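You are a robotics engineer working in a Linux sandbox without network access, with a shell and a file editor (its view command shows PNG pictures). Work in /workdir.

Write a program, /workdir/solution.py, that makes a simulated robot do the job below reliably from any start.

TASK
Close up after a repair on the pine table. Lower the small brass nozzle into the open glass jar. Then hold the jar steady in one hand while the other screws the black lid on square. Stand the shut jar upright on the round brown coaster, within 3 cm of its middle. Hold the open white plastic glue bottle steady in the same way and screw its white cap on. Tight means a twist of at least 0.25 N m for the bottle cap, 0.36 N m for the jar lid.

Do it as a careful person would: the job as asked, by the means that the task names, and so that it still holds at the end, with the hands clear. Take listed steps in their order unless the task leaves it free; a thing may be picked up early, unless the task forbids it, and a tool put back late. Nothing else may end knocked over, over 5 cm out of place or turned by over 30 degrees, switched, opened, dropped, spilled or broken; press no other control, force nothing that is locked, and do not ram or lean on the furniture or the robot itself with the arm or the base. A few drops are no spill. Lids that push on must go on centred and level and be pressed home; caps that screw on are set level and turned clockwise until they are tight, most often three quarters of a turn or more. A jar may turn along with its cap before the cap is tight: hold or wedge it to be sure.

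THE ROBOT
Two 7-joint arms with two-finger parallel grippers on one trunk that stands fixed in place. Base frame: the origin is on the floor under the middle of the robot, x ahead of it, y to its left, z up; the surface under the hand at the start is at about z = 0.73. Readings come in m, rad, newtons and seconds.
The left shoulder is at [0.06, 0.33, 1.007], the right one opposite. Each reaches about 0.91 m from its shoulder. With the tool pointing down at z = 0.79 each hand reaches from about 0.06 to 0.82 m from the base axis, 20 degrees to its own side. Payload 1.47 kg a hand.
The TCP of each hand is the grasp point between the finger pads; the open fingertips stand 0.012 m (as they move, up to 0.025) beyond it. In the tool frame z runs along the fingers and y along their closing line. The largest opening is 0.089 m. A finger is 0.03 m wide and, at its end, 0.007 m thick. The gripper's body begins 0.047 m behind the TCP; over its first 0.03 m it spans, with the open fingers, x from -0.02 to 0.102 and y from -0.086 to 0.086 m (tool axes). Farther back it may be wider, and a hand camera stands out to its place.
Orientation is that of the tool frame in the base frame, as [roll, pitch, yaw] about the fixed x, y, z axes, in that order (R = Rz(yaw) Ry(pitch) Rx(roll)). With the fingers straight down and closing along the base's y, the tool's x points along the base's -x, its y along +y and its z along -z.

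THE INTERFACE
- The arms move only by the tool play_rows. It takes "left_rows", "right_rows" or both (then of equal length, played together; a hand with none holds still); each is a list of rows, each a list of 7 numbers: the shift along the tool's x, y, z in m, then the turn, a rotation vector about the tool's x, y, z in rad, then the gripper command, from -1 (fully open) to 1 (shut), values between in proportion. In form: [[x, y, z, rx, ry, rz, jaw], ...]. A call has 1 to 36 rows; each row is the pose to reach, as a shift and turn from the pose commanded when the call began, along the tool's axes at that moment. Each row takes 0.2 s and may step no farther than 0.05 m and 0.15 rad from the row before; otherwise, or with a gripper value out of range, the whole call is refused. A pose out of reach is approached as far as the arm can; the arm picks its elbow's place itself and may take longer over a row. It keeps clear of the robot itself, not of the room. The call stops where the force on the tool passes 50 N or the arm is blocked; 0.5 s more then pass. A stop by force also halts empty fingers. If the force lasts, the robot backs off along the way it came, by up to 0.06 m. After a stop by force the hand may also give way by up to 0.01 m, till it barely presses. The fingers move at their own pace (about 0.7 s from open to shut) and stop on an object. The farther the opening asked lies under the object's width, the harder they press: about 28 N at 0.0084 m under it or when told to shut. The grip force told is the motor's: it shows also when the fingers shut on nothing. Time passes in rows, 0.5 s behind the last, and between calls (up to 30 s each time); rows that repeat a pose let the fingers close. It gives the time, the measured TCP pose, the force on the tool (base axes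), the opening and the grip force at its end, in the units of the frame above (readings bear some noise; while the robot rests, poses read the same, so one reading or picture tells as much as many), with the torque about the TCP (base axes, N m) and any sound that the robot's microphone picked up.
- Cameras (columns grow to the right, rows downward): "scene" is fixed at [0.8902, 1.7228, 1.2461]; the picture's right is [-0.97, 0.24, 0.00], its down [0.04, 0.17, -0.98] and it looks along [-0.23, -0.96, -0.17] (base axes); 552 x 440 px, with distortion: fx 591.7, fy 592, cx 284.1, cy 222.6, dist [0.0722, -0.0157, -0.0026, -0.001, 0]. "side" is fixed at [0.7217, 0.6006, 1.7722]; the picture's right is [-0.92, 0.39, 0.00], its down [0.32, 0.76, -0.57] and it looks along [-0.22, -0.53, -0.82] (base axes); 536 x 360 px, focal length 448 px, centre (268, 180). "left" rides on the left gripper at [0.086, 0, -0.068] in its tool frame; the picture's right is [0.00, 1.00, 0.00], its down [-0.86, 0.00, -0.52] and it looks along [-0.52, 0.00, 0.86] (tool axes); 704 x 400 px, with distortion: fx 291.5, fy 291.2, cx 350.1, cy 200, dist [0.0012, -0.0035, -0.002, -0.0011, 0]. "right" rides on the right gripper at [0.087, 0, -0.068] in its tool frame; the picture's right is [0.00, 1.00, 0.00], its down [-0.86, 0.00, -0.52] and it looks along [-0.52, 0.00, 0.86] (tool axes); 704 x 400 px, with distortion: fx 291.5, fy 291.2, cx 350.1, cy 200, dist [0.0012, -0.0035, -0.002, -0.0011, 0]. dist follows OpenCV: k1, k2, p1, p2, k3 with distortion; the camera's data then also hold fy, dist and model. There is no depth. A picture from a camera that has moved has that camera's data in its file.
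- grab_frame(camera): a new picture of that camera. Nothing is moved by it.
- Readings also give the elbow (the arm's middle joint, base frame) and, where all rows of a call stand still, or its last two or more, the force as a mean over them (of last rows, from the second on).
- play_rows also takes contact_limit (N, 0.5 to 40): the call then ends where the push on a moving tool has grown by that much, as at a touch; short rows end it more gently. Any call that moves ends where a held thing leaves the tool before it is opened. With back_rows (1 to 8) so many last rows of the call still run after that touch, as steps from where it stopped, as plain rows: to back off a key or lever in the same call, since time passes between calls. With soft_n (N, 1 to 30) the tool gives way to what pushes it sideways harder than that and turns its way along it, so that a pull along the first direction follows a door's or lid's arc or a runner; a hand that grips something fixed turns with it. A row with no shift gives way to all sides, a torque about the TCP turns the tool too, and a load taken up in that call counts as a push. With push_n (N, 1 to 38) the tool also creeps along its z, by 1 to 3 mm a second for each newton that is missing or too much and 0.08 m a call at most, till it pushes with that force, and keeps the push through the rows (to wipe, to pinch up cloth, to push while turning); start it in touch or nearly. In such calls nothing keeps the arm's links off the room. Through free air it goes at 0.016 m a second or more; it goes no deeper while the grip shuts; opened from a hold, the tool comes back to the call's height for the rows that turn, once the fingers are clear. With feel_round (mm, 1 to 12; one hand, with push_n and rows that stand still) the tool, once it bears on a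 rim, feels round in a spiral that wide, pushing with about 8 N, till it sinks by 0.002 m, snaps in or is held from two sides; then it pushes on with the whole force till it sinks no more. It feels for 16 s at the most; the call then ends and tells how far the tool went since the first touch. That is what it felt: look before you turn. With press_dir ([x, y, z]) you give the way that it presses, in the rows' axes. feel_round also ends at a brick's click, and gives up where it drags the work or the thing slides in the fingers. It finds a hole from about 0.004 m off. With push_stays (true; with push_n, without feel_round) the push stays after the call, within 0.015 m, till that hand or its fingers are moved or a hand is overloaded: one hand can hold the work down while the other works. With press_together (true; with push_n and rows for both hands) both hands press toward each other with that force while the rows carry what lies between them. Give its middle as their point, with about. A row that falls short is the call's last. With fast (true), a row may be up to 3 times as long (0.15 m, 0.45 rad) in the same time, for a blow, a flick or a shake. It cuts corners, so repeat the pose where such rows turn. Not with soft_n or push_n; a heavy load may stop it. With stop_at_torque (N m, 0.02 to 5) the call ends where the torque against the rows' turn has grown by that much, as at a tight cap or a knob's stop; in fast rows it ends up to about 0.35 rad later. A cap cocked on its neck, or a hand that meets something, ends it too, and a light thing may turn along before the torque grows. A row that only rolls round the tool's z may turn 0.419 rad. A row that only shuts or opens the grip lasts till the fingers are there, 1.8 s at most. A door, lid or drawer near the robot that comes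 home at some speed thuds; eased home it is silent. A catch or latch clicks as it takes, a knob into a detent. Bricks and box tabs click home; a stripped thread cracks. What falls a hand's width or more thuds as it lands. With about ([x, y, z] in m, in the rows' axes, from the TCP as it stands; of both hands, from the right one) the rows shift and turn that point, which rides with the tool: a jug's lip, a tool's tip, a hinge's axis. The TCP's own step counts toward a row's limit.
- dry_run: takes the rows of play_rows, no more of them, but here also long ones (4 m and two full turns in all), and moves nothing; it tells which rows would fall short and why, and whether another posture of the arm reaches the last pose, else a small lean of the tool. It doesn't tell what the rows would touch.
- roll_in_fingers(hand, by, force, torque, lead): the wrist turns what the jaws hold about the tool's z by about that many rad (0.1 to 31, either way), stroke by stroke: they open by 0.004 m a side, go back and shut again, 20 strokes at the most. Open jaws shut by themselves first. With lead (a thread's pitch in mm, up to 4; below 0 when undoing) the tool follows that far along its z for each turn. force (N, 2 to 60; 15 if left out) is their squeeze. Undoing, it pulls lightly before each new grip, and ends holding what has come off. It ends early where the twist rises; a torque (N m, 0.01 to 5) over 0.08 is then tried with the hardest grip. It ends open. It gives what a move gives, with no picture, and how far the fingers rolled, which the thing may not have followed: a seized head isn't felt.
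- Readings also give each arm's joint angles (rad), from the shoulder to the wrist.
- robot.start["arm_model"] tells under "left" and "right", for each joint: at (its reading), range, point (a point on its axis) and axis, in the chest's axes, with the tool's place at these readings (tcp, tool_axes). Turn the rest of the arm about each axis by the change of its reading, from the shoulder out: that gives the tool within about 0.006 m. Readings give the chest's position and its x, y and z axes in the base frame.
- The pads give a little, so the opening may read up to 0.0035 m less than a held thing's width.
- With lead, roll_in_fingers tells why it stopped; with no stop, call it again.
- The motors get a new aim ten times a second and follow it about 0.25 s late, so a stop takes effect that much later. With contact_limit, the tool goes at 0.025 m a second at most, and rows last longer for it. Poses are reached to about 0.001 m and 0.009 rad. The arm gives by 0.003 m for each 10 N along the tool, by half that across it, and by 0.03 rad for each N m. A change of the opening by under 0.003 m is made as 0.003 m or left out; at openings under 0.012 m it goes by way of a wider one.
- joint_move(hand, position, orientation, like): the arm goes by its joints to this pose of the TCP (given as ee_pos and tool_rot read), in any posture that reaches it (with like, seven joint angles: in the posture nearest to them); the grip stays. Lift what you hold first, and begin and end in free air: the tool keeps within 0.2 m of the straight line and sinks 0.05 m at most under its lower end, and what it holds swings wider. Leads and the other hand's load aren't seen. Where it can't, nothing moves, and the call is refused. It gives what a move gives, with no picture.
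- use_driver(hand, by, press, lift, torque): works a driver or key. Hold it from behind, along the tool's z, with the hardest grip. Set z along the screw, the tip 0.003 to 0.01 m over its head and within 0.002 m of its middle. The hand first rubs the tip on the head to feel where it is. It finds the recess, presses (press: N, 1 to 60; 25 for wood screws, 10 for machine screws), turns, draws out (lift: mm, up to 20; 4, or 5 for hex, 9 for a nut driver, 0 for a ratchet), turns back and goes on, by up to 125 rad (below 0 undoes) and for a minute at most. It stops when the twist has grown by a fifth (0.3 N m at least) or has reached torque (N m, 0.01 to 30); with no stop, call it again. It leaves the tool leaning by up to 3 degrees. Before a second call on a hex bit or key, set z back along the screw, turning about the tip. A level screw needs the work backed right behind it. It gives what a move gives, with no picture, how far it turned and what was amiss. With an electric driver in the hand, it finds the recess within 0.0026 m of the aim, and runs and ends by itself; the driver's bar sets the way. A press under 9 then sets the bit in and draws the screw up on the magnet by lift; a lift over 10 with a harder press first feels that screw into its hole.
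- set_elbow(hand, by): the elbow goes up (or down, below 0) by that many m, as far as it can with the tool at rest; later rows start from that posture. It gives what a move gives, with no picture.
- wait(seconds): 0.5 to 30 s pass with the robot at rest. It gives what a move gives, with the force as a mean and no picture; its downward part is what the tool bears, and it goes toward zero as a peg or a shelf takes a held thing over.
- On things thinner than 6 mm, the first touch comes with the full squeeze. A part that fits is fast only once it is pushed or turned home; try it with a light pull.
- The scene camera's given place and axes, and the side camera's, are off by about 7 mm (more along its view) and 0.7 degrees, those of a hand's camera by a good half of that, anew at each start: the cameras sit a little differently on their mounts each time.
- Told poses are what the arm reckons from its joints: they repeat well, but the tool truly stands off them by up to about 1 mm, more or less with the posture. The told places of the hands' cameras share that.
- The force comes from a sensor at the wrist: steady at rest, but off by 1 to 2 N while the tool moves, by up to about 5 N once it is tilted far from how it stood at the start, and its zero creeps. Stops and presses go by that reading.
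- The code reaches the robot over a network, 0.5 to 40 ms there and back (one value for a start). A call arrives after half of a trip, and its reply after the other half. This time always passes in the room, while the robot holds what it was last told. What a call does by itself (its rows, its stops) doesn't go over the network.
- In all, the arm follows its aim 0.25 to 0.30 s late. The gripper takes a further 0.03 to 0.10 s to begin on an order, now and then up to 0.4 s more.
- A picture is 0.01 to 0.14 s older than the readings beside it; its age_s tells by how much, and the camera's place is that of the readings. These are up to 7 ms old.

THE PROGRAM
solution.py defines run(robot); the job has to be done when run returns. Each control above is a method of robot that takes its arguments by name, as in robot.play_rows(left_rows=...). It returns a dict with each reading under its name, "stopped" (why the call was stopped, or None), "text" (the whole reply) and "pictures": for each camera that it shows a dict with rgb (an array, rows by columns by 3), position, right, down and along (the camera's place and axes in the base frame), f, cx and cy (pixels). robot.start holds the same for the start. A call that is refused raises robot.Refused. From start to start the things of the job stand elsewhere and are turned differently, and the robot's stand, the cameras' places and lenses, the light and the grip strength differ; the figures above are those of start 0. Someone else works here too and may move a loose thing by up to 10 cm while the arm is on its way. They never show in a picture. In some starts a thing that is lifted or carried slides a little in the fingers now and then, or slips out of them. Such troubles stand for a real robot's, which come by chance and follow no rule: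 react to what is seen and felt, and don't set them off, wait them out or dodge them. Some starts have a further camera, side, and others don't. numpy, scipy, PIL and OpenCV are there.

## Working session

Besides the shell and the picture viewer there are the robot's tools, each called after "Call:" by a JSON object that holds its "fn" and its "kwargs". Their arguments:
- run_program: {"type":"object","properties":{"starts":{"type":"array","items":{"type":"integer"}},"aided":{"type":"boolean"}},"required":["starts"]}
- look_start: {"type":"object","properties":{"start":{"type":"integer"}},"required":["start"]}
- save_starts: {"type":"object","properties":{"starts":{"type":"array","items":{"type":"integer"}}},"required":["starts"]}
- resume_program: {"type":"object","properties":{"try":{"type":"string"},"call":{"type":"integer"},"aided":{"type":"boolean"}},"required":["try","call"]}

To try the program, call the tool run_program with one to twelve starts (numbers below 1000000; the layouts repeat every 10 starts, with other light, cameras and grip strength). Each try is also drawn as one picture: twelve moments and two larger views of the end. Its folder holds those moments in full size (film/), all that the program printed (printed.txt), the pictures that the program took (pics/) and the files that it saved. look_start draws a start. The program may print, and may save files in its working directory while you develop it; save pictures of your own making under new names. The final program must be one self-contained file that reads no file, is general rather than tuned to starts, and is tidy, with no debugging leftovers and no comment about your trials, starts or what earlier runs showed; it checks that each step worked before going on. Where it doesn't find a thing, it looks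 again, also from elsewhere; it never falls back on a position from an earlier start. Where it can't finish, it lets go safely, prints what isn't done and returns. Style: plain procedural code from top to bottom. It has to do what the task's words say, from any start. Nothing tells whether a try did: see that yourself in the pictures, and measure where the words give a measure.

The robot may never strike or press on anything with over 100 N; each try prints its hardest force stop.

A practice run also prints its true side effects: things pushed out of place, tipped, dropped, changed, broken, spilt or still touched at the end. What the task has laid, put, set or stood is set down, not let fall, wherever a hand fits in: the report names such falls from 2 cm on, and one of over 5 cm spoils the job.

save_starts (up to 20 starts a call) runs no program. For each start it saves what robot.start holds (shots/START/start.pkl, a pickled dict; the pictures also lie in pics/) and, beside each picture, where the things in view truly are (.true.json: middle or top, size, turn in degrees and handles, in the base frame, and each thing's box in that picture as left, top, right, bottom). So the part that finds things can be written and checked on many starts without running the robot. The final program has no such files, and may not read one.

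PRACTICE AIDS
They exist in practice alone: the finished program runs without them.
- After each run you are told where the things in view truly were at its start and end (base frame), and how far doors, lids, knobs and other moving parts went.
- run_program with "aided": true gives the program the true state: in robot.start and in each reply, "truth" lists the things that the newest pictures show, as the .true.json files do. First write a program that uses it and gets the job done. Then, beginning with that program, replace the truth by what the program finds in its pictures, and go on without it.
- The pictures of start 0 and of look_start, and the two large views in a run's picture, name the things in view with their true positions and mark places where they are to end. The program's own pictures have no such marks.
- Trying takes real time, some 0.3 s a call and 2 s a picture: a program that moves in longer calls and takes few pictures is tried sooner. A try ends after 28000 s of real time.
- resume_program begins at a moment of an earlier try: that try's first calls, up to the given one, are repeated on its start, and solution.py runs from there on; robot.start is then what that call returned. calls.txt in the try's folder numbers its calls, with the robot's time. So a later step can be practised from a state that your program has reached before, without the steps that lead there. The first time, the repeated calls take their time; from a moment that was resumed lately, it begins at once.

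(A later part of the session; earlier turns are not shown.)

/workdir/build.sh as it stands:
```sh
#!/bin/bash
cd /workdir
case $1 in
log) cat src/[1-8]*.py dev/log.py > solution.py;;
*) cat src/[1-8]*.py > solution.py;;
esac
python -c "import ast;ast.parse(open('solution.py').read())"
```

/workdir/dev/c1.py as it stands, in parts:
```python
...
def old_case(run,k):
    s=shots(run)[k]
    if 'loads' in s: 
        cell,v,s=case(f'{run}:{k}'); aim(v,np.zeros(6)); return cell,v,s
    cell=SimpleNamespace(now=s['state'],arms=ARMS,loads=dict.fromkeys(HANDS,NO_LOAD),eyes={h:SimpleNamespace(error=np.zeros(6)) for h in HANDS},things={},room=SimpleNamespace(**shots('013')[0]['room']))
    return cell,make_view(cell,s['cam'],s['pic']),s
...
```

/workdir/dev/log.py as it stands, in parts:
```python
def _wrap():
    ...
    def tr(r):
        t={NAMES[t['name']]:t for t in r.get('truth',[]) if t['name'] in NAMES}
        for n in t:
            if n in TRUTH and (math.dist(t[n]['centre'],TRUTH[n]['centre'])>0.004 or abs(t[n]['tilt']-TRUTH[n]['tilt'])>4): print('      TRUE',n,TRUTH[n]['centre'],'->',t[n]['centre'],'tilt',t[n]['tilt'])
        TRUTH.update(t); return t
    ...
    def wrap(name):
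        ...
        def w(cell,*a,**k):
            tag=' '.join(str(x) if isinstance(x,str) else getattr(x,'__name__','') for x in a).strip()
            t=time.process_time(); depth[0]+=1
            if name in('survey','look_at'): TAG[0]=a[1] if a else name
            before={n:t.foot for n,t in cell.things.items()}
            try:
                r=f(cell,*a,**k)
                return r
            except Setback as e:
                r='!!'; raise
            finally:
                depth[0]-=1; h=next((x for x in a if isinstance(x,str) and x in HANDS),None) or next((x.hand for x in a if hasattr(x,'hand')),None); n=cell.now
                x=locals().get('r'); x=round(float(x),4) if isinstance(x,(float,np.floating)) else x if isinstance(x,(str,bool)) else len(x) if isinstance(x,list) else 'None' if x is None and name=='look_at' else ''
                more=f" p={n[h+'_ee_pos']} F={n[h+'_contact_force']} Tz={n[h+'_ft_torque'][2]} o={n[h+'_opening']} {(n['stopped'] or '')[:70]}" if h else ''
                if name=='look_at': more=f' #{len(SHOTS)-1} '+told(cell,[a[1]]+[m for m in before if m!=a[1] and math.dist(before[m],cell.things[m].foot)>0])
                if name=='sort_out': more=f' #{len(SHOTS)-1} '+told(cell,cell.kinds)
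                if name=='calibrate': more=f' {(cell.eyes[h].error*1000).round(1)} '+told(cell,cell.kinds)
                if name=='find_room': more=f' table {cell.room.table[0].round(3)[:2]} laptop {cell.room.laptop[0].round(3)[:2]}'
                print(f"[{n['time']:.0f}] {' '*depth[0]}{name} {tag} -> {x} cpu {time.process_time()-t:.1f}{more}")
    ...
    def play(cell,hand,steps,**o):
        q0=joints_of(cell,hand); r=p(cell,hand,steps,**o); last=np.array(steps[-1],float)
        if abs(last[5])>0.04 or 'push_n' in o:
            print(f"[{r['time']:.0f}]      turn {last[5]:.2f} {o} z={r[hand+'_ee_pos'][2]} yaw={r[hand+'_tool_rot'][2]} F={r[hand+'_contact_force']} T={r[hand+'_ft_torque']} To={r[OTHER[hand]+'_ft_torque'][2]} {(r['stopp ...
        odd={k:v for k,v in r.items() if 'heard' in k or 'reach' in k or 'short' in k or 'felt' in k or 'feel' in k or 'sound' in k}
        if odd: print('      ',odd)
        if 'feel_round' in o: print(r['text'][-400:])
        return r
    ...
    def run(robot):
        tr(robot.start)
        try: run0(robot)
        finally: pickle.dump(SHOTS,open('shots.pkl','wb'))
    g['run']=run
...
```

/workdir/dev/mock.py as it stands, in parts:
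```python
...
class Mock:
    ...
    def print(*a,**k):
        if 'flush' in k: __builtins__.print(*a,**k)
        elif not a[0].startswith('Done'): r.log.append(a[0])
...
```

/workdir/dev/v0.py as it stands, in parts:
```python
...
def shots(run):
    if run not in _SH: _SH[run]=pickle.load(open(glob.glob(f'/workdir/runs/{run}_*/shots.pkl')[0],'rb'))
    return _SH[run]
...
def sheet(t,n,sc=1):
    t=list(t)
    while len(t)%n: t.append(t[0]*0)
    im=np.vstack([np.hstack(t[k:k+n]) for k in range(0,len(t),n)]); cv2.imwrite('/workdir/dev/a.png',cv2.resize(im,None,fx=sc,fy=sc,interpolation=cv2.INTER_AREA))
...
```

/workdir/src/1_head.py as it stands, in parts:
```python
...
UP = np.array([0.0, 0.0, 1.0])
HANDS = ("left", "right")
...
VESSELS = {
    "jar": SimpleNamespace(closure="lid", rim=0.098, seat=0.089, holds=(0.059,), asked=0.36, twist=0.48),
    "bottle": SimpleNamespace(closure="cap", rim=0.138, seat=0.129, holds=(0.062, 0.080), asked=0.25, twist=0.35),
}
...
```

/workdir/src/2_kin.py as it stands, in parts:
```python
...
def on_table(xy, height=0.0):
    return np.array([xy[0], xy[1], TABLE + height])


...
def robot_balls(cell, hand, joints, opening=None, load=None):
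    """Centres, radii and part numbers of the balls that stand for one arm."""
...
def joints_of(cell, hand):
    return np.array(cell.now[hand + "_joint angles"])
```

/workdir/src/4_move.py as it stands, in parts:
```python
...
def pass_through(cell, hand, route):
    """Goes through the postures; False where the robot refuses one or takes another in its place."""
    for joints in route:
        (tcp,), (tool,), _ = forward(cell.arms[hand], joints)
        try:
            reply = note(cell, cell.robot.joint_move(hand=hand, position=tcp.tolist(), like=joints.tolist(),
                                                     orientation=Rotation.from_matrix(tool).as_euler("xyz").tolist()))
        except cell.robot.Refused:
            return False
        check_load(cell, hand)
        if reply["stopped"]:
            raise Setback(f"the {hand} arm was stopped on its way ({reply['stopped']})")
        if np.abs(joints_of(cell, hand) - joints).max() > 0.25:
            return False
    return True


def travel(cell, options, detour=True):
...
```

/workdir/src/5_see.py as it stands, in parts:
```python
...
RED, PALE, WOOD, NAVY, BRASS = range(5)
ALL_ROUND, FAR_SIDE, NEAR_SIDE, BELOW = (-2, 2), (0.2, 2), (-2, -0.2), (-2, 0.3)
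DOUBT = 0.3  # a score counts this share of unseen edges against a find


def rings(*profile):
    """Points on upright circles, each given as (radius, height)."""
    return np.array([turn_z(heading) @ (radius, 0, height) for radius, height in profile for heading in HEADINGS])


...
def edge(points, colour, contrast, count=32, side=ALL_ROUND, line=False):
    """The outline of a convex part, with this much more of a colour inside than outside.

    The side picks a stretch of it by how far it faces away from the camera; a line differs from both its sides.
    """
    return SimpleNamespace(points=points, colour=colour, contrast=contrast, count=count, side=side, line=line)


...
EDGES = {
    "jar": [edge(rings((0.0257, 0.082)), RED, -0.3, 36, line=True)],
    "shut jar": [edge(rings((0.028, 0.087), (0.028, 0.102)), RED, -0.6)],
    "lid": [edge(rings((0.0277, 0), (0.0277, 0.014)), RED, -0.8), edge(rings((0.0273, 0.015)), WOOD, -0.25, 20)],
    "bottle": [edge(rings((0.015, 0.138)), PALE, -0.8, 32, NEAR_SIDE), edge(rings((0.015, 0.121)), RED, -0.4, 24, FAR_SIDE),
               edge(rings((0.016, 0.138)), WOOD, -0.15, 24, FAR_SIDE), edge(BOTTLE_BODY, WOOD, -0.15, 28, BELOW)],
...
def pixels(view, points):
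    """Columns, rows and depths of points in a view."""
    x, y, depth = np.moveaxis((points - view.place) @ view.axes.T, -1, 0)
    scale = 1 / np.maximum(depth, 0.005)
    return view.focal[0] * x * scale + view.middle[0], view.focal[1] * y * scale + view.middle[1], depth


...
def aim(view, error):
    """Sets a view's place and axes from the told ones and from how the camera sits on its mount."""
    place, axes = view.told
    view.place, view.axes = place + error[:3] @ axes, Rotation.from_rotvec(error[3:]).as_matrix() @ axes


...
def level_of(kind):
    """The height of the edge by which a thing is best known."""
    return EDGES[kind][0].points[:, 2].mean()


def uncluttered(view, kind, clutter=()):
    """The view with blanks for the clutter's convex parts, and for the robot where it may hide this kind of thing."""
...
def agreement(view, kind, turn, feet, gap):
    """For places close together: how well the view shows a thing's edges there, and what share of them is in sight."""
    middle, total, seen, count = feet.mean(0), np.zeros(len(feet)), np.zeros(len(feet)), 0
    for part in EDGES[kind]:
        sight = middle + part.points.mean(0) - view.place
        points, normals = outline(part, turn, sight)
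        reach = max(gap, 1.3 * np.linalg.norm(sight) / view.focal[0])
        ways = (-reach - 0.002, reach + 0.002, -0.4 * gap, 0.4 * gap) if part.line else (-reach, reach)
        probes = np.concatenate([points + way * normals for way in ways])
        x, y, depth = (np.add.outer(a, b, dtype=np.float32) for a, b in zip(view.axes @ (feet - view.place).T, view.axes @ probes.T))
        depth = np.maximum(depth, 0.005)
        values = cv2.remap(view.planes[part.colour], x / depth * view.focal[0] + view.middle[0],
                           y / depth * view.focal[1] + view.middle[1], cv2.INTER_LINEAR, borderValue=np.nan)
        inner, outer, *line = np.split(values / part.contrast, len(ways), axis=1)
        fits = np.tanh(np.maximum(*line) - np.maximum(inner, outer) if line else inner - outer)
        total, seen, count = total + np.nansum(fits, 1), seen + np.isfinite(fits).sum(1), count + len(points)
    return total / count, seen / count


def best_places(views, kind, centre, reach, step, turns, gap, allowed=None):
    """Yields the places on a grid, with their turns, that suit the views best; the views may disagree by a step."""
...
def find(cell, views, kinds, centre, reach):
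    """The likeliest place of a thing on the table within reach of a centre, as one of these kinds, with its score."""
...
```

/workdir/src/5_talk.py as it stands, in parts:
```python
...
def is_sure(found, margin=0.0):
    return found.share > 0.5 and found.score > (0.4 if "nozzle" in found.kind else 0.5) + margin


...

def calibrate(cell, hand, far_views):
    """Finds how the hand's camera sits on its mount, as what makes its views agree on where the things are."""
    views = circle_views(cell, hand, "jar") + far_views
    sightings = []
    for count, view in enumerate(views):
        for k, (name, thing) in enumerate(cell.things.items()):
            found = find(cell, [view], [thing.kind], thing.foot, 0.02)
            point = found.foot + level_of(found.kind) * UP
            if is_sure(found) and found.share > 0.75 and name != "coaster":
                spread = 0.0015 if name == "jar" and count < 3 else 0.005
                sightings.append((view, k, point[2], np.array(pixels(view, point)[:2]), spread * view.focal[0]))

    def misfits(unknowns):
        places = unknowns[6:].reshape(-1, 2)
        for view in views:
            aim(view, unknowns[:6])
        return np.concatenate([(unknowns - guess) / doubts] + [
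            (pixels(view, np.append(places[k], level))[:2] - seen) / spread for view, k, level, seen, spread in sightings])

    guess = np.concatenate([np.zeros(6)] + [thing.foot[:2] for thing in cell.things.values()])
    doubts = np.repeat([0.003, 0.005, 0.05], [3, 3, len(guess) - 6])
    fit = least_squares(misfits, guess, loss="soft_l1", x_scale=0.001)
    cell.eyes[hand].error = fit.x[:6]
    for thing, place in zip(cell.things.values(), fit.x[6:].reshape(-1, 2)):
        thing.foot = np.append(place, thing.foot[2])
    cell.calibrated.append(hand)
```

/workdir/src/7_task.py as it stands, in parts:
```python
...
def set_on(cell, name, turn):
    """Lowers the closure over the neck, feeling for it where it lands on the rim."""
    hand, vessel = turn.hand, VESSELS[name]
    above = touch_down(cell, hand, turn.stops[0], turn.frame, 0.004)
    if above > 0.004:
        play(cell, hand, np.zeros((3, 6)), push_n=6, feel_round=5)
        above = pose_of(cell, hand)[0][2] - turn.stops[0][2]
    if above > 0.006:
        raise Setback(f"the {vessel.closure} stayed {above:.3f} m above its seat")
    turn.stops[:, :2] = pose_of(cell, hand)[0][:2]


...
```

```bash
cd /workdir; python - <<'E'
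s=open('src/5_see.py').read()
s=s.replace('rings((0.0277, 0), (0.0277, 0.014)), RED, -0.8), edge(rings((0.0273, 0.015))','rings((0.0274, 0), (0.0274, 0.014)), RED, -0.8), edge(rings((0.027, 0.015))')
s=s.replace('rings((0.0257, 0.082))','rings((0.0262, 0.082))')
open('src/5_see.py','w').write(s)
s=open('src/5_talk.py').read()
old=s[s.index('def calibrate'):]
s=s.replace(old,'''def forward_error(view, found):
    """How much farther along its view a camera sits than told, going by how large a thing looks."""
    errors, view, scores = np.linspace(-0.02, 0.02, 21), uncluttered(view, found.kind), []
    for error in errors:
        aim(view, error * np.eye(6)[2])
        scores.append(next(best_places([view], found.kind, found.foot, 0.007, 0.0005, [0], 0.0012)).score)
    return np.average(errors, weights=np.maximum(0, np.array(scores) - max(scores) + 0.1))


def calibrate(cell, hand, far_views):
    """Finds how the hand's camera sits on its mount, as what makes its views agree on where the things are."""
    views = circle_views(cell, hand, "jar") + far_views
    ahead = np.median([forward_error(view, cell.things["jar"]) for view in views[:3]])
    guess = np.concatenate([ahead * np.eye(6)[2]] + [thing.foot[:2] for thing in cell.things.values()])
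    doubts = np.repeat([0.0025, 0.005, 0.05], [3, 3, len(guess) - 6])
    sightings = []
    for count, view in enumerate(views):
        aim(view, guess[:6])
        for k, (name, thing) in enumerate(cell.things.items()):
            found = find(cell, [view], [thing.kind], thing.foot, 0.02)
            point = found.foot + level_of(found.kind) * UP
            if is_sure(found, 0.05) and found.share > 0.85 and name != "coaster":
                spread = 0.0015 if name == "jar" and count < 3 else 0.005
                sightings.append((view, k, point[2], np.array(pixels(view, point)[:2]), spread * view.focal[0]))

    def misfits(unknowns):
        places = unknowns[6:].reshape(-1, 2)
        for view in views:
            aim(view, unknowns[:6])
        return np.concatenate([(unknowns - guess) / doubts] + [
            (pixels(view, np.append(places[k], level))[:2] - seen) / spread for view, k, level, seen, spread in sightings])

    fit = least_squares(misfits, guess, loss="soft_l1", x_scale=0.001)
    cell.eyes[hand].error = fit.x[:6]
    for thing, place in zip(cell.things.values(), fit.x[6:].reshape(-1, 2)):
        thing.foot = np.append(place, thing.foot[2])
    cell.calibrated.append(hand)
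''')
open('src/5_talk.py','w').write(s)

s=open('src/4_move.py').read()
s=s.replace('''    """Goes through the postures; False where the robot refuses one or takes another in its place."""
    for joints in route:''','''    """Goes through the postures; False where the robot refuses one or takes another in its place."""
    for count, joints in enumerate(route, 1):''')
s=s.replace('''        if np.abs(joints_of(cell, hand) - joints).max() > 0.25:
            return False
''','''        if np.abs(joints_of(cell, hand) - joints).max() > 0.25:
            planned, taken = robot_balls(cell, hand, np.array([joints, joints_of(cell, hand)]))[0]
            if count < len(route) or np.abs(planned - taken).max() > 0.04:
                return False
''')
open('src/4_move.py','w').write(s)
E
cat > dev/c3.py <<'E'
# calibrate offline, then errors at the close looks
exec(open('/workdir/dev/c1.py').read().split("if __name__=='__main__'")[0])
for run in sys.argv[1:]:
  sh=shots(run); E={}
  for hand,ks,far in (('left',(3,4,5),(0,)),('right',(6,7,8),(1,2))):
    cell,v,s=old_case(run,ks[-1]); T=s['truth']; rng=np.random.default_rng(0)
    cell.things={n:SimpleNamespace(kind=n,turn=0,foot=on_table(T[n]['centre'][:2]+rng.normal(0,.002,2))) for n in T}; cell.calibrated=[]
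    cell.eyes={h:SimpleNamespace(error=np.zeros(6)) for h in HANDS}
    circle_views=lambda *a:[old_case(run,k)[1] for k in ks]
    calibrate(cell,hand,[old_case(run,k)[1] for k in far]); E[hand]=cell.eyes[hand].error; print(run,hand,(E[hand]*1000).round(1))
  for k,s in enumerate(sh):
    if k>2 and s['tag']!='survey' and s['cam'] in HANDS:
        cell,v,s=old_case(run,k); aim(v,E[s['cam']]); n=s['tag'] if s['tag']!='calib' else 'jar'; T=s['truth']; cell.things={}
        kind='shut '+n if n in VESSELS and T[VESSELS[n].closure]['centre'][2]>.78 and VESSELS[n].closure not in s['held'].values() else n
        c=on_table(T[n]['centre']); f=find(cell,[v],[kind],c,0.016); print(f'  {k}{s["cam"][0]} {kind} {f.score:.2f} {((f.foot-c)[:2]*1000).round(1)}',end=';')
  print()
E
OMP_NUM_THREADS=1 python dev/c3.py 011 012 013
```

```text
011 left [-3.   0.2 -4.   0.7  1.6 -0.6]
011 right [ 0.1 -2.   5.9  1.5  1.5 -1.3]
  3l jar 0.74 [-0.6 -0.3];  4l jar 0.75 [-0.3 -0.7];  5l jar 0.77 [-0.7 -1. ];  6r jar 0.76 [0.9 1.1];  7r jar 0.77 [0.4 0.9];  8r jar 0.74 [0.4 1.5];  9r nozzle 0.65 [0.4 1.9];  10r nozzle 0.60 [0.9 1.9];  17l nozzle 0.32 [ 7.2 17.6];  18l nozzle 0.26 [ 6.9 14.9];  19r nozzle 0.54 [-4.7 -6. ];  20r nozzle 0.54 [-6.1 -6.2];  21r nozzle 0.44 [-7.7 -8.4];
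012 left [ 0.3  3.5 -4.8  0.5 -2.3 -3.2]
012 right [-2.3 -0.4 -5.4  2.6  4.4  0.8]
  3l jar 0.76 [-1.   0.4];  4l jar 0.76 [-0.9  0.6];  5l jar 0.77 [-0.7  0.7];  6r jar 0.74 [ 0.4 -0.5];  7r jar 0.77 [ 0.7 -0.9];  8r jar 0.70 [ 0.3 -0.9];  9r nozzle 0.68 [ 1.3 -1.7];  10r nozzle 0.65 [ 0.8 -1. ];  11r jar 0.70 [ 0.3 -0.6];  12r jar 0.59 [-0.4 -0.4];  13r jar 0.73 [-0.3 -0.3];  14r jar 0.76 [ 0.6 -0.4];  15l lid 0.76 [-0.9  0.6];  16l lid 0.76 [-0.4  0.2];  17l jar 0.54 [ 0.3 -0.7];  18r shut jar 0.76 [ 0.1 -0.1];  19r shut jar 0.76 [-0.3 -0.3];  20l bottle 0.74 [0.6 1.2];  21l bottle 0.73 [0.5 1.6];  22l bottle 0.65 [1.  1.8];  23r cap 0.77 [ 1. -1.];  24r cap 0.76 [ 0.5 -0.7];  25r bottle 0.66 [ 1.1 -2.4];
013 left [ 0.6 -0.4  6.7  1.3  1.4  4.2]
013 right [-1.4  0.6  4.8 -1.1  0.3  0.8]
  3l jar 0.69 [-0.5 -0.6];  4l jar 0.76 [ 0.2 -1. ];  5l jar 0.77 [0. 0.];  6r jar 0.68 [1.  0.6];  7r jar 0.76 [0.5 1.3];  8r jar 0.77 [1.3 1.5];  9r nozzle 0.65 [1.  1.4];  10r nozzle 0.64 [0.7 1.5];  11r jar 0.77 [1.3 1.5];  12r jar 0.72 [1.1 1.7];  16l jar 0.77 [-0.1  0.9];  17l jar 0.74 [-0.7  0.9];  18r lid 0.58 [2.8 0.9];  19r lid 0.53 [3.2 1.1];  20r jar 0.51 [-0.2  1.2];  24r shut jar 0.76 [1.7 2.1];  25r shut jar 0.74 [1.4 2.2];  29l bottle 0.72 [-0.4  0.4];  30l bottle 0.63 [-1.1  0.7];  31r cap 0.76 [0.4 2.1];  32r cap 0.76 [0.4 1.7];  33r bottle 0.70 [1.5 1.4];
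```

```bash
cd /workdir; cat > dev/c4.py <<'E'
exec(open('/workdir/dev/c1.py').read().split("if __name__=='__main__'")[0])
E={'013':np.array([-1.4,0.6,4.8,-1.1,0.3,0.8])/1000,'012':np.array([0.3,3.5,-4.8,0.5,-2.3,-3.2])/1000}
t=[]
for run,k,off in (('013',18,(.7,1.4)),('013',19,(.7,1.4)),('012',15,(-.8,.5)),('012',16,(-.8,.5))):
    cell,v,s=old_case(run,k); aim(v,E[run]); c=on_table(s['truth']['lid']['centre'][:2]+np.array(off)/1000)
    u,w,z=pixels(v,c+.008*UP); h=291/z*.04; H=250; sc=H/h
    for g in (0,1):
        im=s['pic']['rgb'][:,:,::-1]; im=((im/255.)**.6*255).astype('u1') if not g else np.clip(v.planes[WOOD][...,None].repeat(3,2)*200+60,0,255).astype('u1')
        im=cv2.warpAffine(im,np.array([[sc,0,H-sc*u],[0,sc,H-sc*w]]),(500,500),flags=cv2.INTER_CUBIC)
        for zz,col in ((0,(0,255,0)),(.015,(0,0,255))):
            for a,b,d in zip(*pixels(v,c+rings((.028,zz)))): cv2.circle(im,(int(round(H+sc*(a-u))),int(round(H+sc*(b-w)))),1,col,-1)
        t.append(im)
sheet(t,4,.9)
E
python dev/c4.py
```

```text
/workdir/dev/c4.py:8: RuntimeWarning: invalid value encountered in cast
  im=s['pic']['rgb'][:,:,::-1]; im=((im/255.)**.6*255).astype('u1') if not g else np.clip(v.planes[WOOD][...,None].repeat(3,2)*200+60,0,255).astype('u1')
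```

View /workdir/dev/a.png

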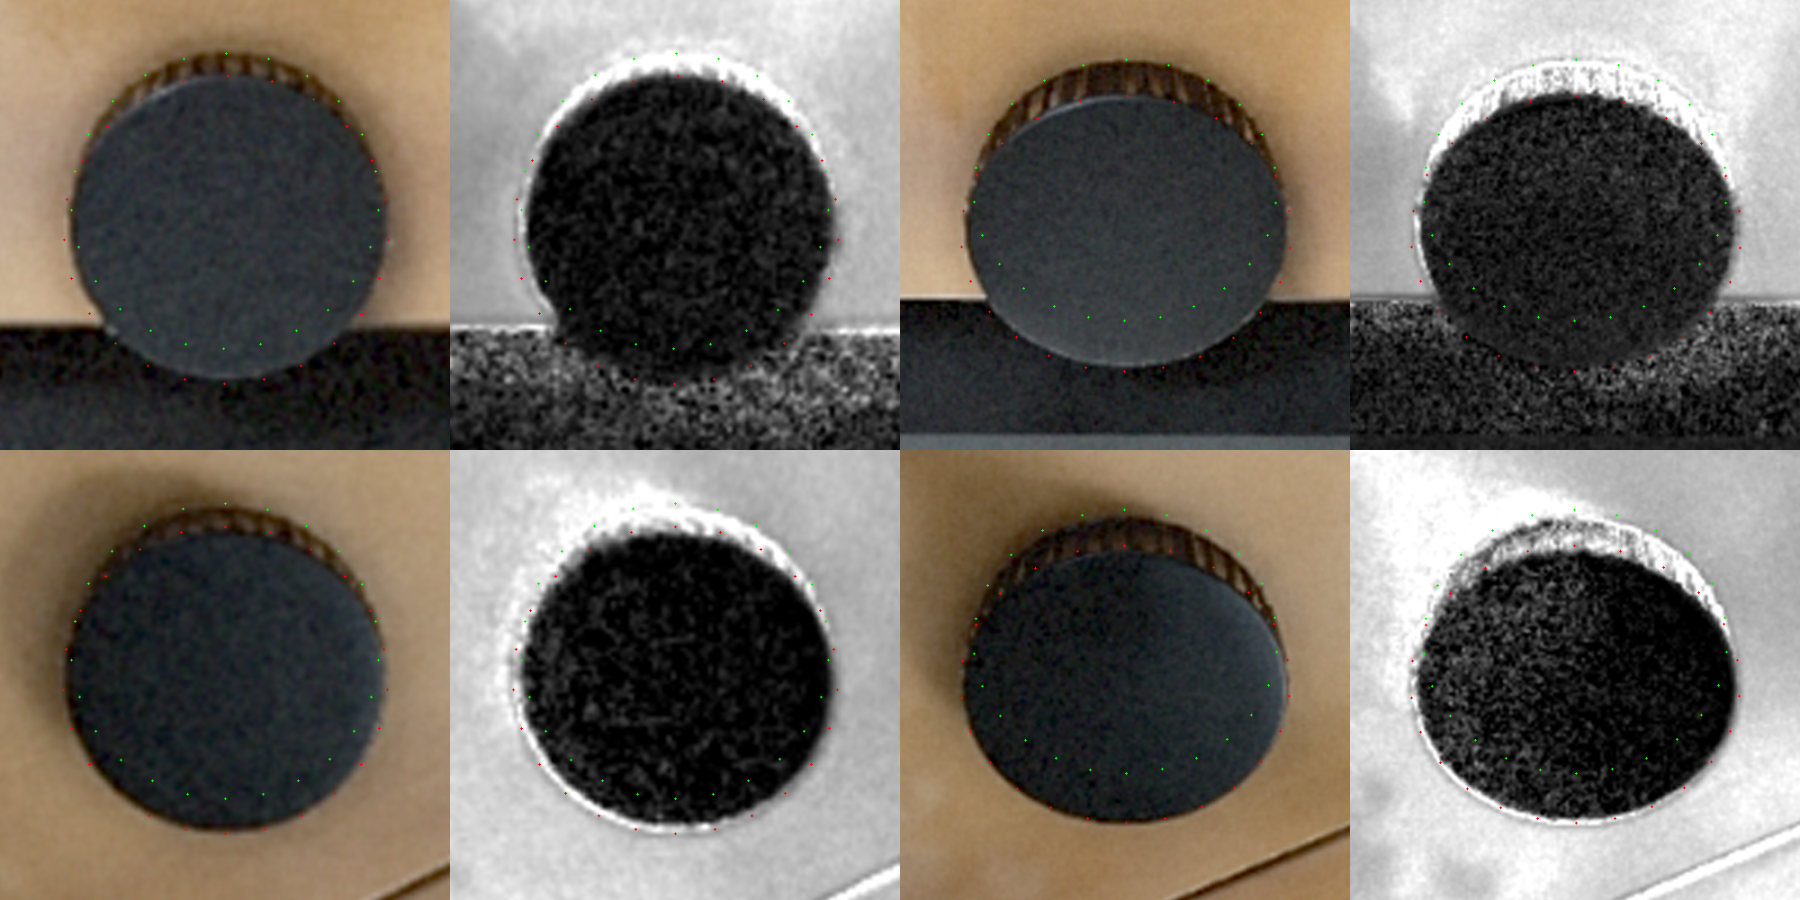

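```bash
cd /workdir; python - <<'E'
s=open('src/5_see.py').read()
s=s.replace('''        fits = np.tanh(np.maximum(*line) - np.maximum(inner, outer) if line else inner - outer)
''','''        fits = np.tanh(np.maximum(*line) - np.maximum(inner, outer) if line else inner - outer)
        fits = np.maximum(fits, 0) if gap < FINE_GAP else fits
''')
s=s.replace('''against a find
''','''against a find
FINE_GAP = 0.002  # in finer fits, an edge that a dark background reverses does not count against a place
''')
open('src/5_see.py','w').write(s)
E
OMP_NUM_THREADS=1 python dev/c3.py 012 013
```

```text
012 left [ 0.3  3.4 -4.4  0.5 -2.1 -3. ]
012 right [-2.2 -0.6 -5.5  3.   4.5  1. ]
  3l jar 0.75 [-1.   0.2];  4l jar 0.77 [-0.8  0.5];  5l jar 0.77 [-0.7  0.8];  6r jar 0.73 [-0.2 -0.1];  7r jar 0.77 [ 0.8 -0.8];  8r jar 0.70 [-0.1 -0.7];  9r nozzle 0.68 [ 1.2 -1.6];  10r nozzle 0.65 [ 0.7 -0.9];  11r jar 0.70 [ 0.3 -0.5];  12r jar 0.58 [-0.  -0.5];  13r jar 0.73 [-0.4 -0.4];  14r jar 0.76 [ 0.4 -0.4];  15l lid 0.76 [-1.   0.6];  16l lid 0.76 [-0.5  0.2];  17l jar 0.51 [ 0.8 -0.2];  18r shut jar 0.76 [ 0.  -0.2];  19r shut jar 0.76 [-0.3 -0.3];  20l bottle 0.74 [0.4 1. ];  21l bottle 0.73 [0.3 1.4];  22l bottle 0.65 [0.8 1.6];  23r cap 0.77 [ 0.8 -0.9];  24r cap 0.76 [ 0.4 -0.6];  25r bottle 0.66 [ 1.1 -2.3];
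013 left [ 0.5 -0.3  6.8  1.3  1.4  4.1]
013 right [-1.4  0.7  4.9 -1.2  0.5  1. ]
  3l jar 0.69 [-0.2 -0.3];  4l jar 0.76 [ 0.2 -0.9];  5l jar 0.77 [-0.1 -0. ];  6r jar 0.68 [0.9 0.7];  7r jar 0.76 [0.6 1.3];  8r jar 0.77 [1.2 1.4];  9r nozzle 0.65 [0.9 1.4];  10r nozzle 0.64 [0.7 1.5];  11r jar 0.77 [1.3 1.5];  12r jar 0.72 [1.1 1.7];  16l jar 0.77 [-0.   0.9];  17l jar 0.73 [-0.6  0.8];  18r lid 0.58 [2.5 0.8];  19r lid 0.53 [3.1 1.2];  20r jar 0.50 [-0.4  1.7];  24r shut jar 0.76 [1.7 2.2];  25r shut jar 0.74 [1.5 2.1];  29l bottle 0.72 [-0.2  0.3];  30l bottle 0.63 [-1.   0.8];  31r cap 0.76 [0.4 2.1];  32r cap 0.76 [0.4 1.6];  33r bottle 0.70 [1.5 1.4];
```

```bash
cd /workdir; cat > dev/c4.py <<'E'
exec(open('/workdir/dev/c1.py').read().split("if __name__=='__main__'")[0])
np.set_printoptions(precision=2)
E={'013':np.array([-1.4,0.6,4.8,-1.1,0.3,0.8])/1000,'012':np.array([0.3,3.5,-4.8,0.5,-2.3,-3.2])/1000}
parts=list(EDGES['lid'])
for run,k,off in (('013',18,(.7,1.4)),('013',19,(.7,1.4)),('012',15,(-.8,.5)),('012',16,(-.8,.5))):
    cell,v,s=old_case(run,k); aim(v,E[run]); c=on_table(s['truth']['lid']['centre'][:2]+np.array(off)/1000)
    d=-v.axes[1]*(1,1,0); d/=np.linalg.norm(d)
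    for p in parts:
        EDGES['lid']=[p]
        print(run,k,p.colour,agreement(v,'lid',0,c+np.arange(-4,4.1,.5)[:,None]*1e-3*d,0.0015)[0])
E
python dev/c4.py
```

```text
013 18 0 [0.48 0.49 0.5  0.47 0.45 0.47 0.55 0.59 0.6  0.61 0.62 0.64 0.66 0.66 0.6  0.54 0.5 ]
013 18 2 [0.34 0.41 0.52 0.58 0.59 0.65 0.77 0.84 0.86 0.83 0.81 0.81 0.78 0.76 0.75 0.64 0.48]
013 19 0 [0.3  0.3  0.27 0.27 0.32 0.37 0.46 0.52 0.54 0.56 0.58 0.6  0.67 0.68 0.6  0.55 0.5 ]
013 19 2 [0.37 0.47 0.52 0.5  0.46 0.48 0.57 0.68 0.74 0.73 0.74 0.76 0.74 0.75 0.77 0.74 0.62]
012 15 0 [0.55 0.63 0.73 0.79 0.81 0.84 0.87 0.9  0.91 0.91 0.88 0.81 0.71 0.6  0.54 0.49 0.46]
012 15 2 [0.48 0.56 0.58 0.61 0.69 0.85 0.97 0.99 1.   1.   1.   0.99 0.96 0.86 0.73 0.64 0.57]
012 16 0 [0.6  0.63 0.65 0.73 0.83 0.9  0.93 0.94 0.93 0.86 0.75 0.64 0.55 0.51 0.48 0.47 0.45]
012 16 2 [0.54 0.51 0.6  0.78 0.87 0.93 0.98 0.99 1.   1.   0.99 0.99 0.83 0.59 0.54 0.51 0.57]
```

```bash
cd /workdir; python - <<'E'
s=open('src/5_see.py').read()
s=s.replace('''        fits = np.maximum(fits, 0) if gap < FINE_GAP else fits
''','').replace('''FINE_GAP = 0.002  # in finer fits, an edge that a dark background reverses does not count against a place
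''','')
open('src/5_see.py','w').write(s)
s=open('src/7_task.py').read()
s=s.replace('feel_round=5','feel_round=6')
open('src/7_task.py','w').write(s)
s=open('dev/log.py').read()
s=s.replace("print(r['text'][-400:])","print('      FEEL',[l for l in r['text'].split(chr(10)) if 'first touch' in l or l.startswith('stopped')])")
s=s.replace("""        finally: pickle.dump(SHOTS,open('shots.pkl','wb'))""","""        finally:
            pickle.dump(SHOTS,open('shots.pkl','wb')); sys.stdout=out; open('log.txt','w').write(buf.getvalue())
            print('\\n'.join(l[:200] for l in buf.getvalue().split('\\n') if l.startswith(('Setback','Not done')) or ' screw ' in l[:16] or 'FEEL' in l))""")
s=s.replace("""        tr(robot.start)
""","""        import io,sys
        out=sys.stdout; buf=sys.stdout=io.StringIO(); tr(robot.start)
""")
open('dev/log.py','w').write(s)
E
./build.sh log; cat > dev/l.sh <<'E'
#!/bin/bash
grep -v " jm " /workdir/runs/$1_*/log.txt | grep -v "${2:-      turn\|let_go\|back_out\|squeeze\|touch_down\|regrip\|reach \|survey }" | cut -c1-${3:-300}
E
chmod +x dev/l.sh
```

```text
(no output)
```

Call:
{"fn": "run_program", "kwargs": {"starts": [4,5,7,9], "aided": true}}

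```text
start 4: the program ran to its end; ended at 641 s after 307 calls; force stops 0; side effects: clogged nozzle was dropped, not set down; picture: runs/014_start4/film.png
truly, at the start (base frame, m): spray nozzle middle [0.265, -0.21, 0.751], turned 150.0 degrees; jar of fittings middle [0.439, -0.212, 0.779], turned 108.0 degrees; coaster middle [0.82, -0.385, 0.734], turned 165.0 degrees; wood glue bottle middle [0.268, 0.131, 0.799], turned -12.0 degrees; jar lid middle [0.305, 0.0, 0.737], turned -90.0 degrees; bottle cap middle [0.305, 0.2, 0.738], turned -90.0 degrees; laptop space bar middle [0.627, 0.002, 0.747], slid to -0.0 (shut 0.0, open 0.002); laptop x key middle [0.645, 0.069, 0.747], slid to -0.0 (shut 0.0, open 0.002); laptop c key middle [0.645, 0.05, 0.747], slid to -0.0 (shut 0.0, open 0.002); laptop z key middle [0.645, 0.088, 0.747], slid to -0.0 (shut 0.0, open 0.002); laptop v key middle [0.646, 0.031, 0.747], slid to -0.0 (shut 0.0, open 0.002); laptop b key middle [0.646, 0.012, 0.747], slid to -0.0 (shut 0.0, open 0.002); laptop n key middle [0.646, -0.007, 0.747], slid to -0.0 (shut 0.0, open 0.002); laptop m key middle [0.647, -0.026, 0.747], slid to -0.0 (shut 0.0, open 0.002); laptop d key middle [0.664, 0.055, 0.747], slid to -0.0 (shut 0.0, open 0.002); laptop s key middle [0.664, 0.074, 0.747], slid to -0.0 (shut 0.0, open 0.002)
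truly, at the end (base frame, m): spray nozzle middle [0.443, -0.207, 0.743], turned -136.0 degrees; jar of fittings middle [0.438, -0.212, 0.779], turned 108.0 degrees; coaster middle [0.82, -0.385, 0.734], turned 165.0 degrees; wood glue bottle middle [0.268, 0.131, 0.799], turned -12.0 degrees; jar lid middle [0.438, -0.212, 0.824], turned 118.0 degrees; bottle cap middle [0.305, 0.2, 0.738], turned -90.0 degrees
truly, parts that move: laptop space bar slides from 0 (shut) to 2 (open) mm: -0 at the start, -0 to -0 on the way, -0 at the end; laptop x key slides from 0 (shut) to 2 (open) mm: -0 at the start, -0 to -0 on the way, -0 at the end; laptop c key slides from 0 (shut) to 2 (open) mm: -0 at the start, -0 to -0 on the way, -0 at the end; laptop z key slides from 0 (shut) to 2 (open) mm: -0 at the start, -0 to -0 on the way, -0 at the end; laptop v key slides from 0 (shut) to 2 (open) mm: -0 at the start, -0 to -0 on the way, -0 at the end; laptop b key slides from 0 (shut) to 2 (open) mm: -0 at the start, -0 to -0 on the way, -0 at the end; laptop n key slides from 0 (shut) to 2 (open) mm: -0 at the start, -0 to -0 on the way, -0 at the end; laptop m key slides from 0 (shut) to 2 (open) mm: -0 at the start, -0 to -0 on the way, -0 at the end
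Setback: the nozzle slipped out of the right hand.
Next: screw the lid on the jar.
      FEEL ['the right tool went since the first touch: [-0.0032, 0.0006, -0.0087]', 'stopped in row 3 (right hand): it sank and bears again, or is held from two sides; the commanded pose is now the m
[294] screw jar -> 4.5412 cpu 0.2 p=[0.4381, -0.2109, 0.8426] F=[0.3, 1.0, -0.2] Tz=0.49 o=0.0556 
Setback: no way was found to carry the jar.
Setback: no way was found to carry the jar.
Setback: no way was found to carry the jar.
Setback: no way was found to carry the jar.
Setback: no way was found to carry the jar.
Setback: no way was found to carry the jar.
Setback: no way was found to carry the jar.
Setback: no way was found to carry the jar.
Setback: no way was found to carry the jar.
Setback: no way was found to carry the jar.
Setback: no way was found to carry the jar.
Not done: stand the jar on the coaster.
Not done: screw the cap on the bottle.

start 5: the program ran to its end; ended at 985 s after 371 calls; force stops 0; side effects: none; picture: runs/014_start5/film.png
truly, at the start (base frame, m): spray nozzle middle [0.381, -0.231, 0.751], turned -125.0 degrees; jar of fittings middle [0.373, -0.065, 0.779], turned 120.0 degrees; coaster middle [0.691, -0.341, 0.734], turned 9.0 degrees; wood glue bottle middle [0.395, 0.233, 0.799], turned 119.0 degrees; jar lid middle [0.29, 0.149, 0.737], turned -90.0 degrees; laptop z key middle [0.595, 0.088, 0.747], slid to -0.0 (shut 0.0, open 0.002); bottle cap middle [0.29, 0.349, 0.738], turned -90.0 degrees; laptop x key middle [0.595, 0.069, 0.747], slid to -0.0 (shut 0.0, open 0.002); laptop a key middle [0.614, 0.093, 0.747], slid to -0.0 (shut 0.0, open 0.002); laptop c key middle [0.595, 0.05, 0.747], slid to -0.0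 (shut 0.0, open 0.002); laptop s key middle [0.614, 0.074, 0.747], slid to -0.0 (shut 0.0, open 0.002); laptop q key middle [0.633, 0.099, 0.747], slid to -0.0 (shut 0.0, open 0.002); laptop d key middle [0.614, 0.055, 0.747], slid to -0.0 (shut 0.0, open 0.002); laptop v key middle [0.596, 0.031, 0.747], slid to -0.0 (shut 0.0, open 0.002); laptop w key middle [0.633, 0.08, 0.747], slid to -0.0 (shut 0.0, open 0.002); laptop slash key middle [0.598, -0.083, 0.747], slid to -0.0 (shut 0.0, open 0.002)
truly, at the end (base frame, m): spray nozzle middle [0.688, -0.341, 0.763], turned 139.0 degrees; jar of fittings middle [0.684, -0.342, 0.787], turned 16.0 degrees; coaster middle [0.691, -0.341, 0.734], turned 9.0 degrees; wood glue bottle middle [0.394, 0.233, 0.799], turned 119.0 degrees; bottle cap middle [0.548, 0.344, 0.748], turned -144.0 degrees; jar lid middle [0.684, -0.342, 0.832], turned -19.0 degrees
truly, parts that move: laptop z key slides from 0 (shut) to 2 (open) mm: -0 at the start, -0 to -0 on the way, -0 at the end; laptop x key slides from 0 (shut) to 2 (open) mm: -0 at the start, -0 to -0 on the way, -0 at the end; laptop a key slides from 0 (shut) to 2 (open) mm: -0 at the start, -0 to -0 on the way, -0 at the end; laptop c key slides from 0 (shut) to 2 (open) mm: -0 at the start, -0 to -0 on the way, -0 at the end; laptop s key slides from 0 (shut) to 2 (open) mm: -0 at the start, -0 to -0 on the way, -0 at the end; laptop q key slides from 0 (shut) to 2 (open) mm: -0 at the start, -0 to -0 on the way, -0 at the end; laptop d key slides from 0 (shut) to 2 (open) mm: -0 at the start, -0 to -0 on the way, -0 at the end; laptop v key slides from 0 (shut) to 2 (open) mm: -0 at the start, -0 to -0 on the way, -0 at the end
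Next: screw the lid on the jar.
      FEEL ['the left tool went since the first touch: [-0.0021, 0.0005, -0.0084]', 'stopped in row 3 (left hand): it sank and bears again, or is held from two sides; the commanded pose is now the mea
[260] screw jar -> 4.5264 cpu 0.2 p=[0.3732, -0.0653, 0.8429] F=[-0.8, 0.3, 1.0] Tz=0.49 o=0.056 
Next: screw the cap on the bottle.
Setback: no clear way was found for the left arm.
Setback: no clear posture was found.
Next: screw the cap on the bottle.
Setback: no way was found to carry the cap.
Next: screw the cap on the bottle.
Setback: no way was found to carry the cap.
Next: screw the cap on the bottle.
Setback: no way was found to carry the cap.
Next: screw the cap on the bottle.
Setback: no way was found to carry the cap.
Next: screw the cap on the bottle.
Setback: no way was found to carry the cap.
Next: screw the cap on the bottle.
Setback: no way was found to carry the cap.
Next: screw the cap on the bottle.
Setback: no way was found to carry the cap.
Next: screw the cap on the bottle.
Setback: no way was found to carry the cap.
Next: screw the cap on the bottle.
Setback: no way was found to carry the cap.
Next: screw the cap on the bottle.
Setback: no way was found to carry the cap.
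Not done: screw the cap on the bottle.

start 7: the program ran to its end; ended at 958 s after 413 calls; force stops 0; side effects: none; picture: runs/014_start7/film.png
truly, at the start (base frame, m): spray nozzle middle [0.364, -0.121, 0.751], turned -97.0 degrees; jar of fittings middle [0.419, -0.228, 0.779], turned -17.0 degrees; coaster middle [0.875, -0.418, 0.734], turned -87.0 degrees; wood glue bottle middle [0.483, 0.278, 0.799], turned -30.0 degrees; jar lid middle [0.39, 0.08, 0.737], turned -90.0 degrees; bottle cap middle [0.39, 0.28, 0.738], turned -90.0 degrees
truly, at the end (base frame, m): spray nozzle middle [0.866, -0.425, 0.763], turned -63.0 degrees; jar of fittings middle [0.873, -0.423, 0.787], turned 42.0 degrees; coaster middle [0.875, -0.418, 0.734], turned -88.0 degrees; wood glue bottle middle [0.483, 0.279, 0.799], turned -30.0 degrees; bottle cap middle [0.483, 0.279, 0.864], turned -173.0 degrees
truly, parts that move: laptop z key slides from 0 (shut) to 2 (open) mm: -0 at the start, -0 to -0 on the way, -0 at the end; laptop x key slides from 0 (shut) to 2 (open) mm: -0 at the start, -0 to -0 on the way, -0 at the end; laptop a key slides from 0 (shut) to 2 (open) mm: -0 at the start, -0 to -0 on the way, -0 at the end; laptop c key slides from 0 (shut) to 2 (open) mm: -0 at the start, -0 to -0 on the way, -0 at the end; laptop s key slides from 0 (shut) to 2 (open) mm: -0 at the start, -0 to -0 on the way, -0 at the end; laptop q key slides from 0 (shut) to 2 (open) mm: -0 at the start, -0 to -0 on the way, -0 at the end; laptop d key slides from 0 (shut) to 2 (open) mm: -0 at the start, -0 to -0 on the way, -0 at the end; laptop v key slides from 0 (shut) to 2 (open) mm: -0 at the start, -0 to -0 on the way, -0 at the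 end
Next: screw the lid on the jar.
Setback: the lid slipped out of the right hand.
Next: screw the lid on the jar.
Setback: the lid cannot be taken from above.
Next: screw the lid on the jar.
      FEEL ['the right tool went since the first touch: [0.0037, -0.0016, 0.0001]']
[670] screw jar -> 4.5034 cpu 0.2 p=[0.4202, -0.2296, 0.842] F=[-1.9, -2.3, 1.0] Tz=0.53 o=0.0556 
Next: screw the cap on the bottle.
[923] screw bottle -> 4.5678 cpu 0.2 p=[0.4833, 0.2796, 0.8852] F=[0.2, 0.2, 0.2] Tz=0.36 o=0.0364

start 9: the program ran to its end; ended at 514 s after 301 calls; force stops 0; side effects: none; picture: runs/014_start9/film.png
truly, at the start (base frame, m): spray nozzle middle [0.61, -0.467, 0.751], turned 71.0 degrees; jar of fittings middle [0.333, -0.272, 0.779], turned -16.0 degrees; coaster middle [0.873, -0.451, 0.734], turned 136.0 degrees; wood glue bottle middle [0.51, 0.232, 0.799], turned -128.0 degrees; bottle cap middle [0.39, 0.089, 0.738], turned -90.0 degrees; jar lid middle [0.39, -0.111, 0.737], turned -90.0 degrees; laptop space bar middle [0.677, -0.047, 0.747], slid to -0.0 (shut 0.0, open 0.002); laptop z key middle [0.695, 0.038, 0.747], slid to -0.0 (shut 0.0, open 0.002); laptop x key middle [0.695, 0.019, 0.747], slid to -0.0 (shut 0.0, open 0.002); laptop c key middle [0.695, 0.0, 0.747], slid to -0.0 (shut 0.0, open 0.002); laptop v key middle [0.696, -0.019, 0.747], slid to -0.0 (shut 0.0, open 0.002); laptop b key middle [0.696, -0.038, 0.747], slid to -0.0 (shut 0.0, open 0.002); laptop n key middle [0.696, -0.057, 0.747], slid to -0.0 (shut 0.0, open 0.002); laptop a key middle [0.714, 0.043, 0.747], slid to -0.0 (shut 0.0, open 0.002); laptop s key middle [0.714, 0.024, 0.747], slid to -0.0 (shut 0.0, open 0.002); laptop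 d key middle [0.714, 0.005, 0.747], slid to -0.0 (shut 0.0, open 0.002)
truly, at the end (base frame, m): spray nozzle middle [0.866, -0.455, 0.763], turned 134.0 degrees; jar of fittings middle [0.875, -0.459, 0.787], turned 105.0 degrees; coaster middle [0.873, -0.451, 0.734], turned 136.0 degrees; wood glue bottle middle [0.512, 0.233, 0.799], turned -129.0 degrees; bottle cap middle [0.512, 0.233, 0.864], turned 69.0 degrees
truly, parts that move: laptop space bar slides from 0 (shut) to 2 (open) mm: -0 at the start, -0 to -0 on the way, -0 at the end; laptop z key slides from 0 (shut) to 2 (open) mm: -0 at the start, -0 to -0 on the way, -0 at the end; laptop x key slides from 0 (shut) to 2 (open) mm: -0 at the start, -0 to -0 on the way, -0 at the end; laptop c key slides from 0 (shut) to 2 (open) mm: -0 at the start, -0 to -0 on the way, -0 at the end; laptop v key slides from 0 (shut) to 2 (open) mm: -0 at the start, -0 to -0 on the way, -0 at the end; laptop b key slides from 0 (shut) to 2 (open) mm: -0 at the start, -0 to -0 on the way, -0 at the end; laptop n key slides from 0 (shut) to 2 (open) mm: -0 at the start, -0 to -0 on the way, -0 at the end; laptop a key slides from 0 (shut) to 2 (open) mm: -0 at the start, -0 to -0 on the way, -0 at the end
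Next: screw the lid on the jar.
      FEEL ['the right tool went since the first touch: [-0.0026, -0.0027, -0.0001]']
[258] screw jar -> 4.471 cpu 0.2 p=[0.3306, -0.2735, 0.8428] F=[-0.1, -0.3, -0.4] Tz=0.46 o=0.0561 
Next: screw the cap on the bottle.
[470] screw bottle -> 4.5612 cpu 0.1 p=[0.5115, 0.2342, 0.8852] F=[1.0, -0.4, 0.2] Tz=0.38 o=0.037
```

```bash
ls -ld --time-style=full-iso /workdir/runs/01[4-9]*
```

```text
drwxr-xr-x 4 agent agent 4096 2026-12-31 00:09:57.228563027 +0000 /workdir/runs/014_start4
drwxr-xr-x 4 agent agent 4096 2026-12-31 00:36:20.092491942 +0000 /workdir/runs/014_start5
drwxr-xr-x 4 agent agent 4096 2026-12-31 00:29:53.464509305 +0000 /workdir/runs/014_start7
drwxr-xr-x 4 agent agent 4096 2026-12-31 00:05:18.356575550 +0000 /workdir/runs/014_start9
```

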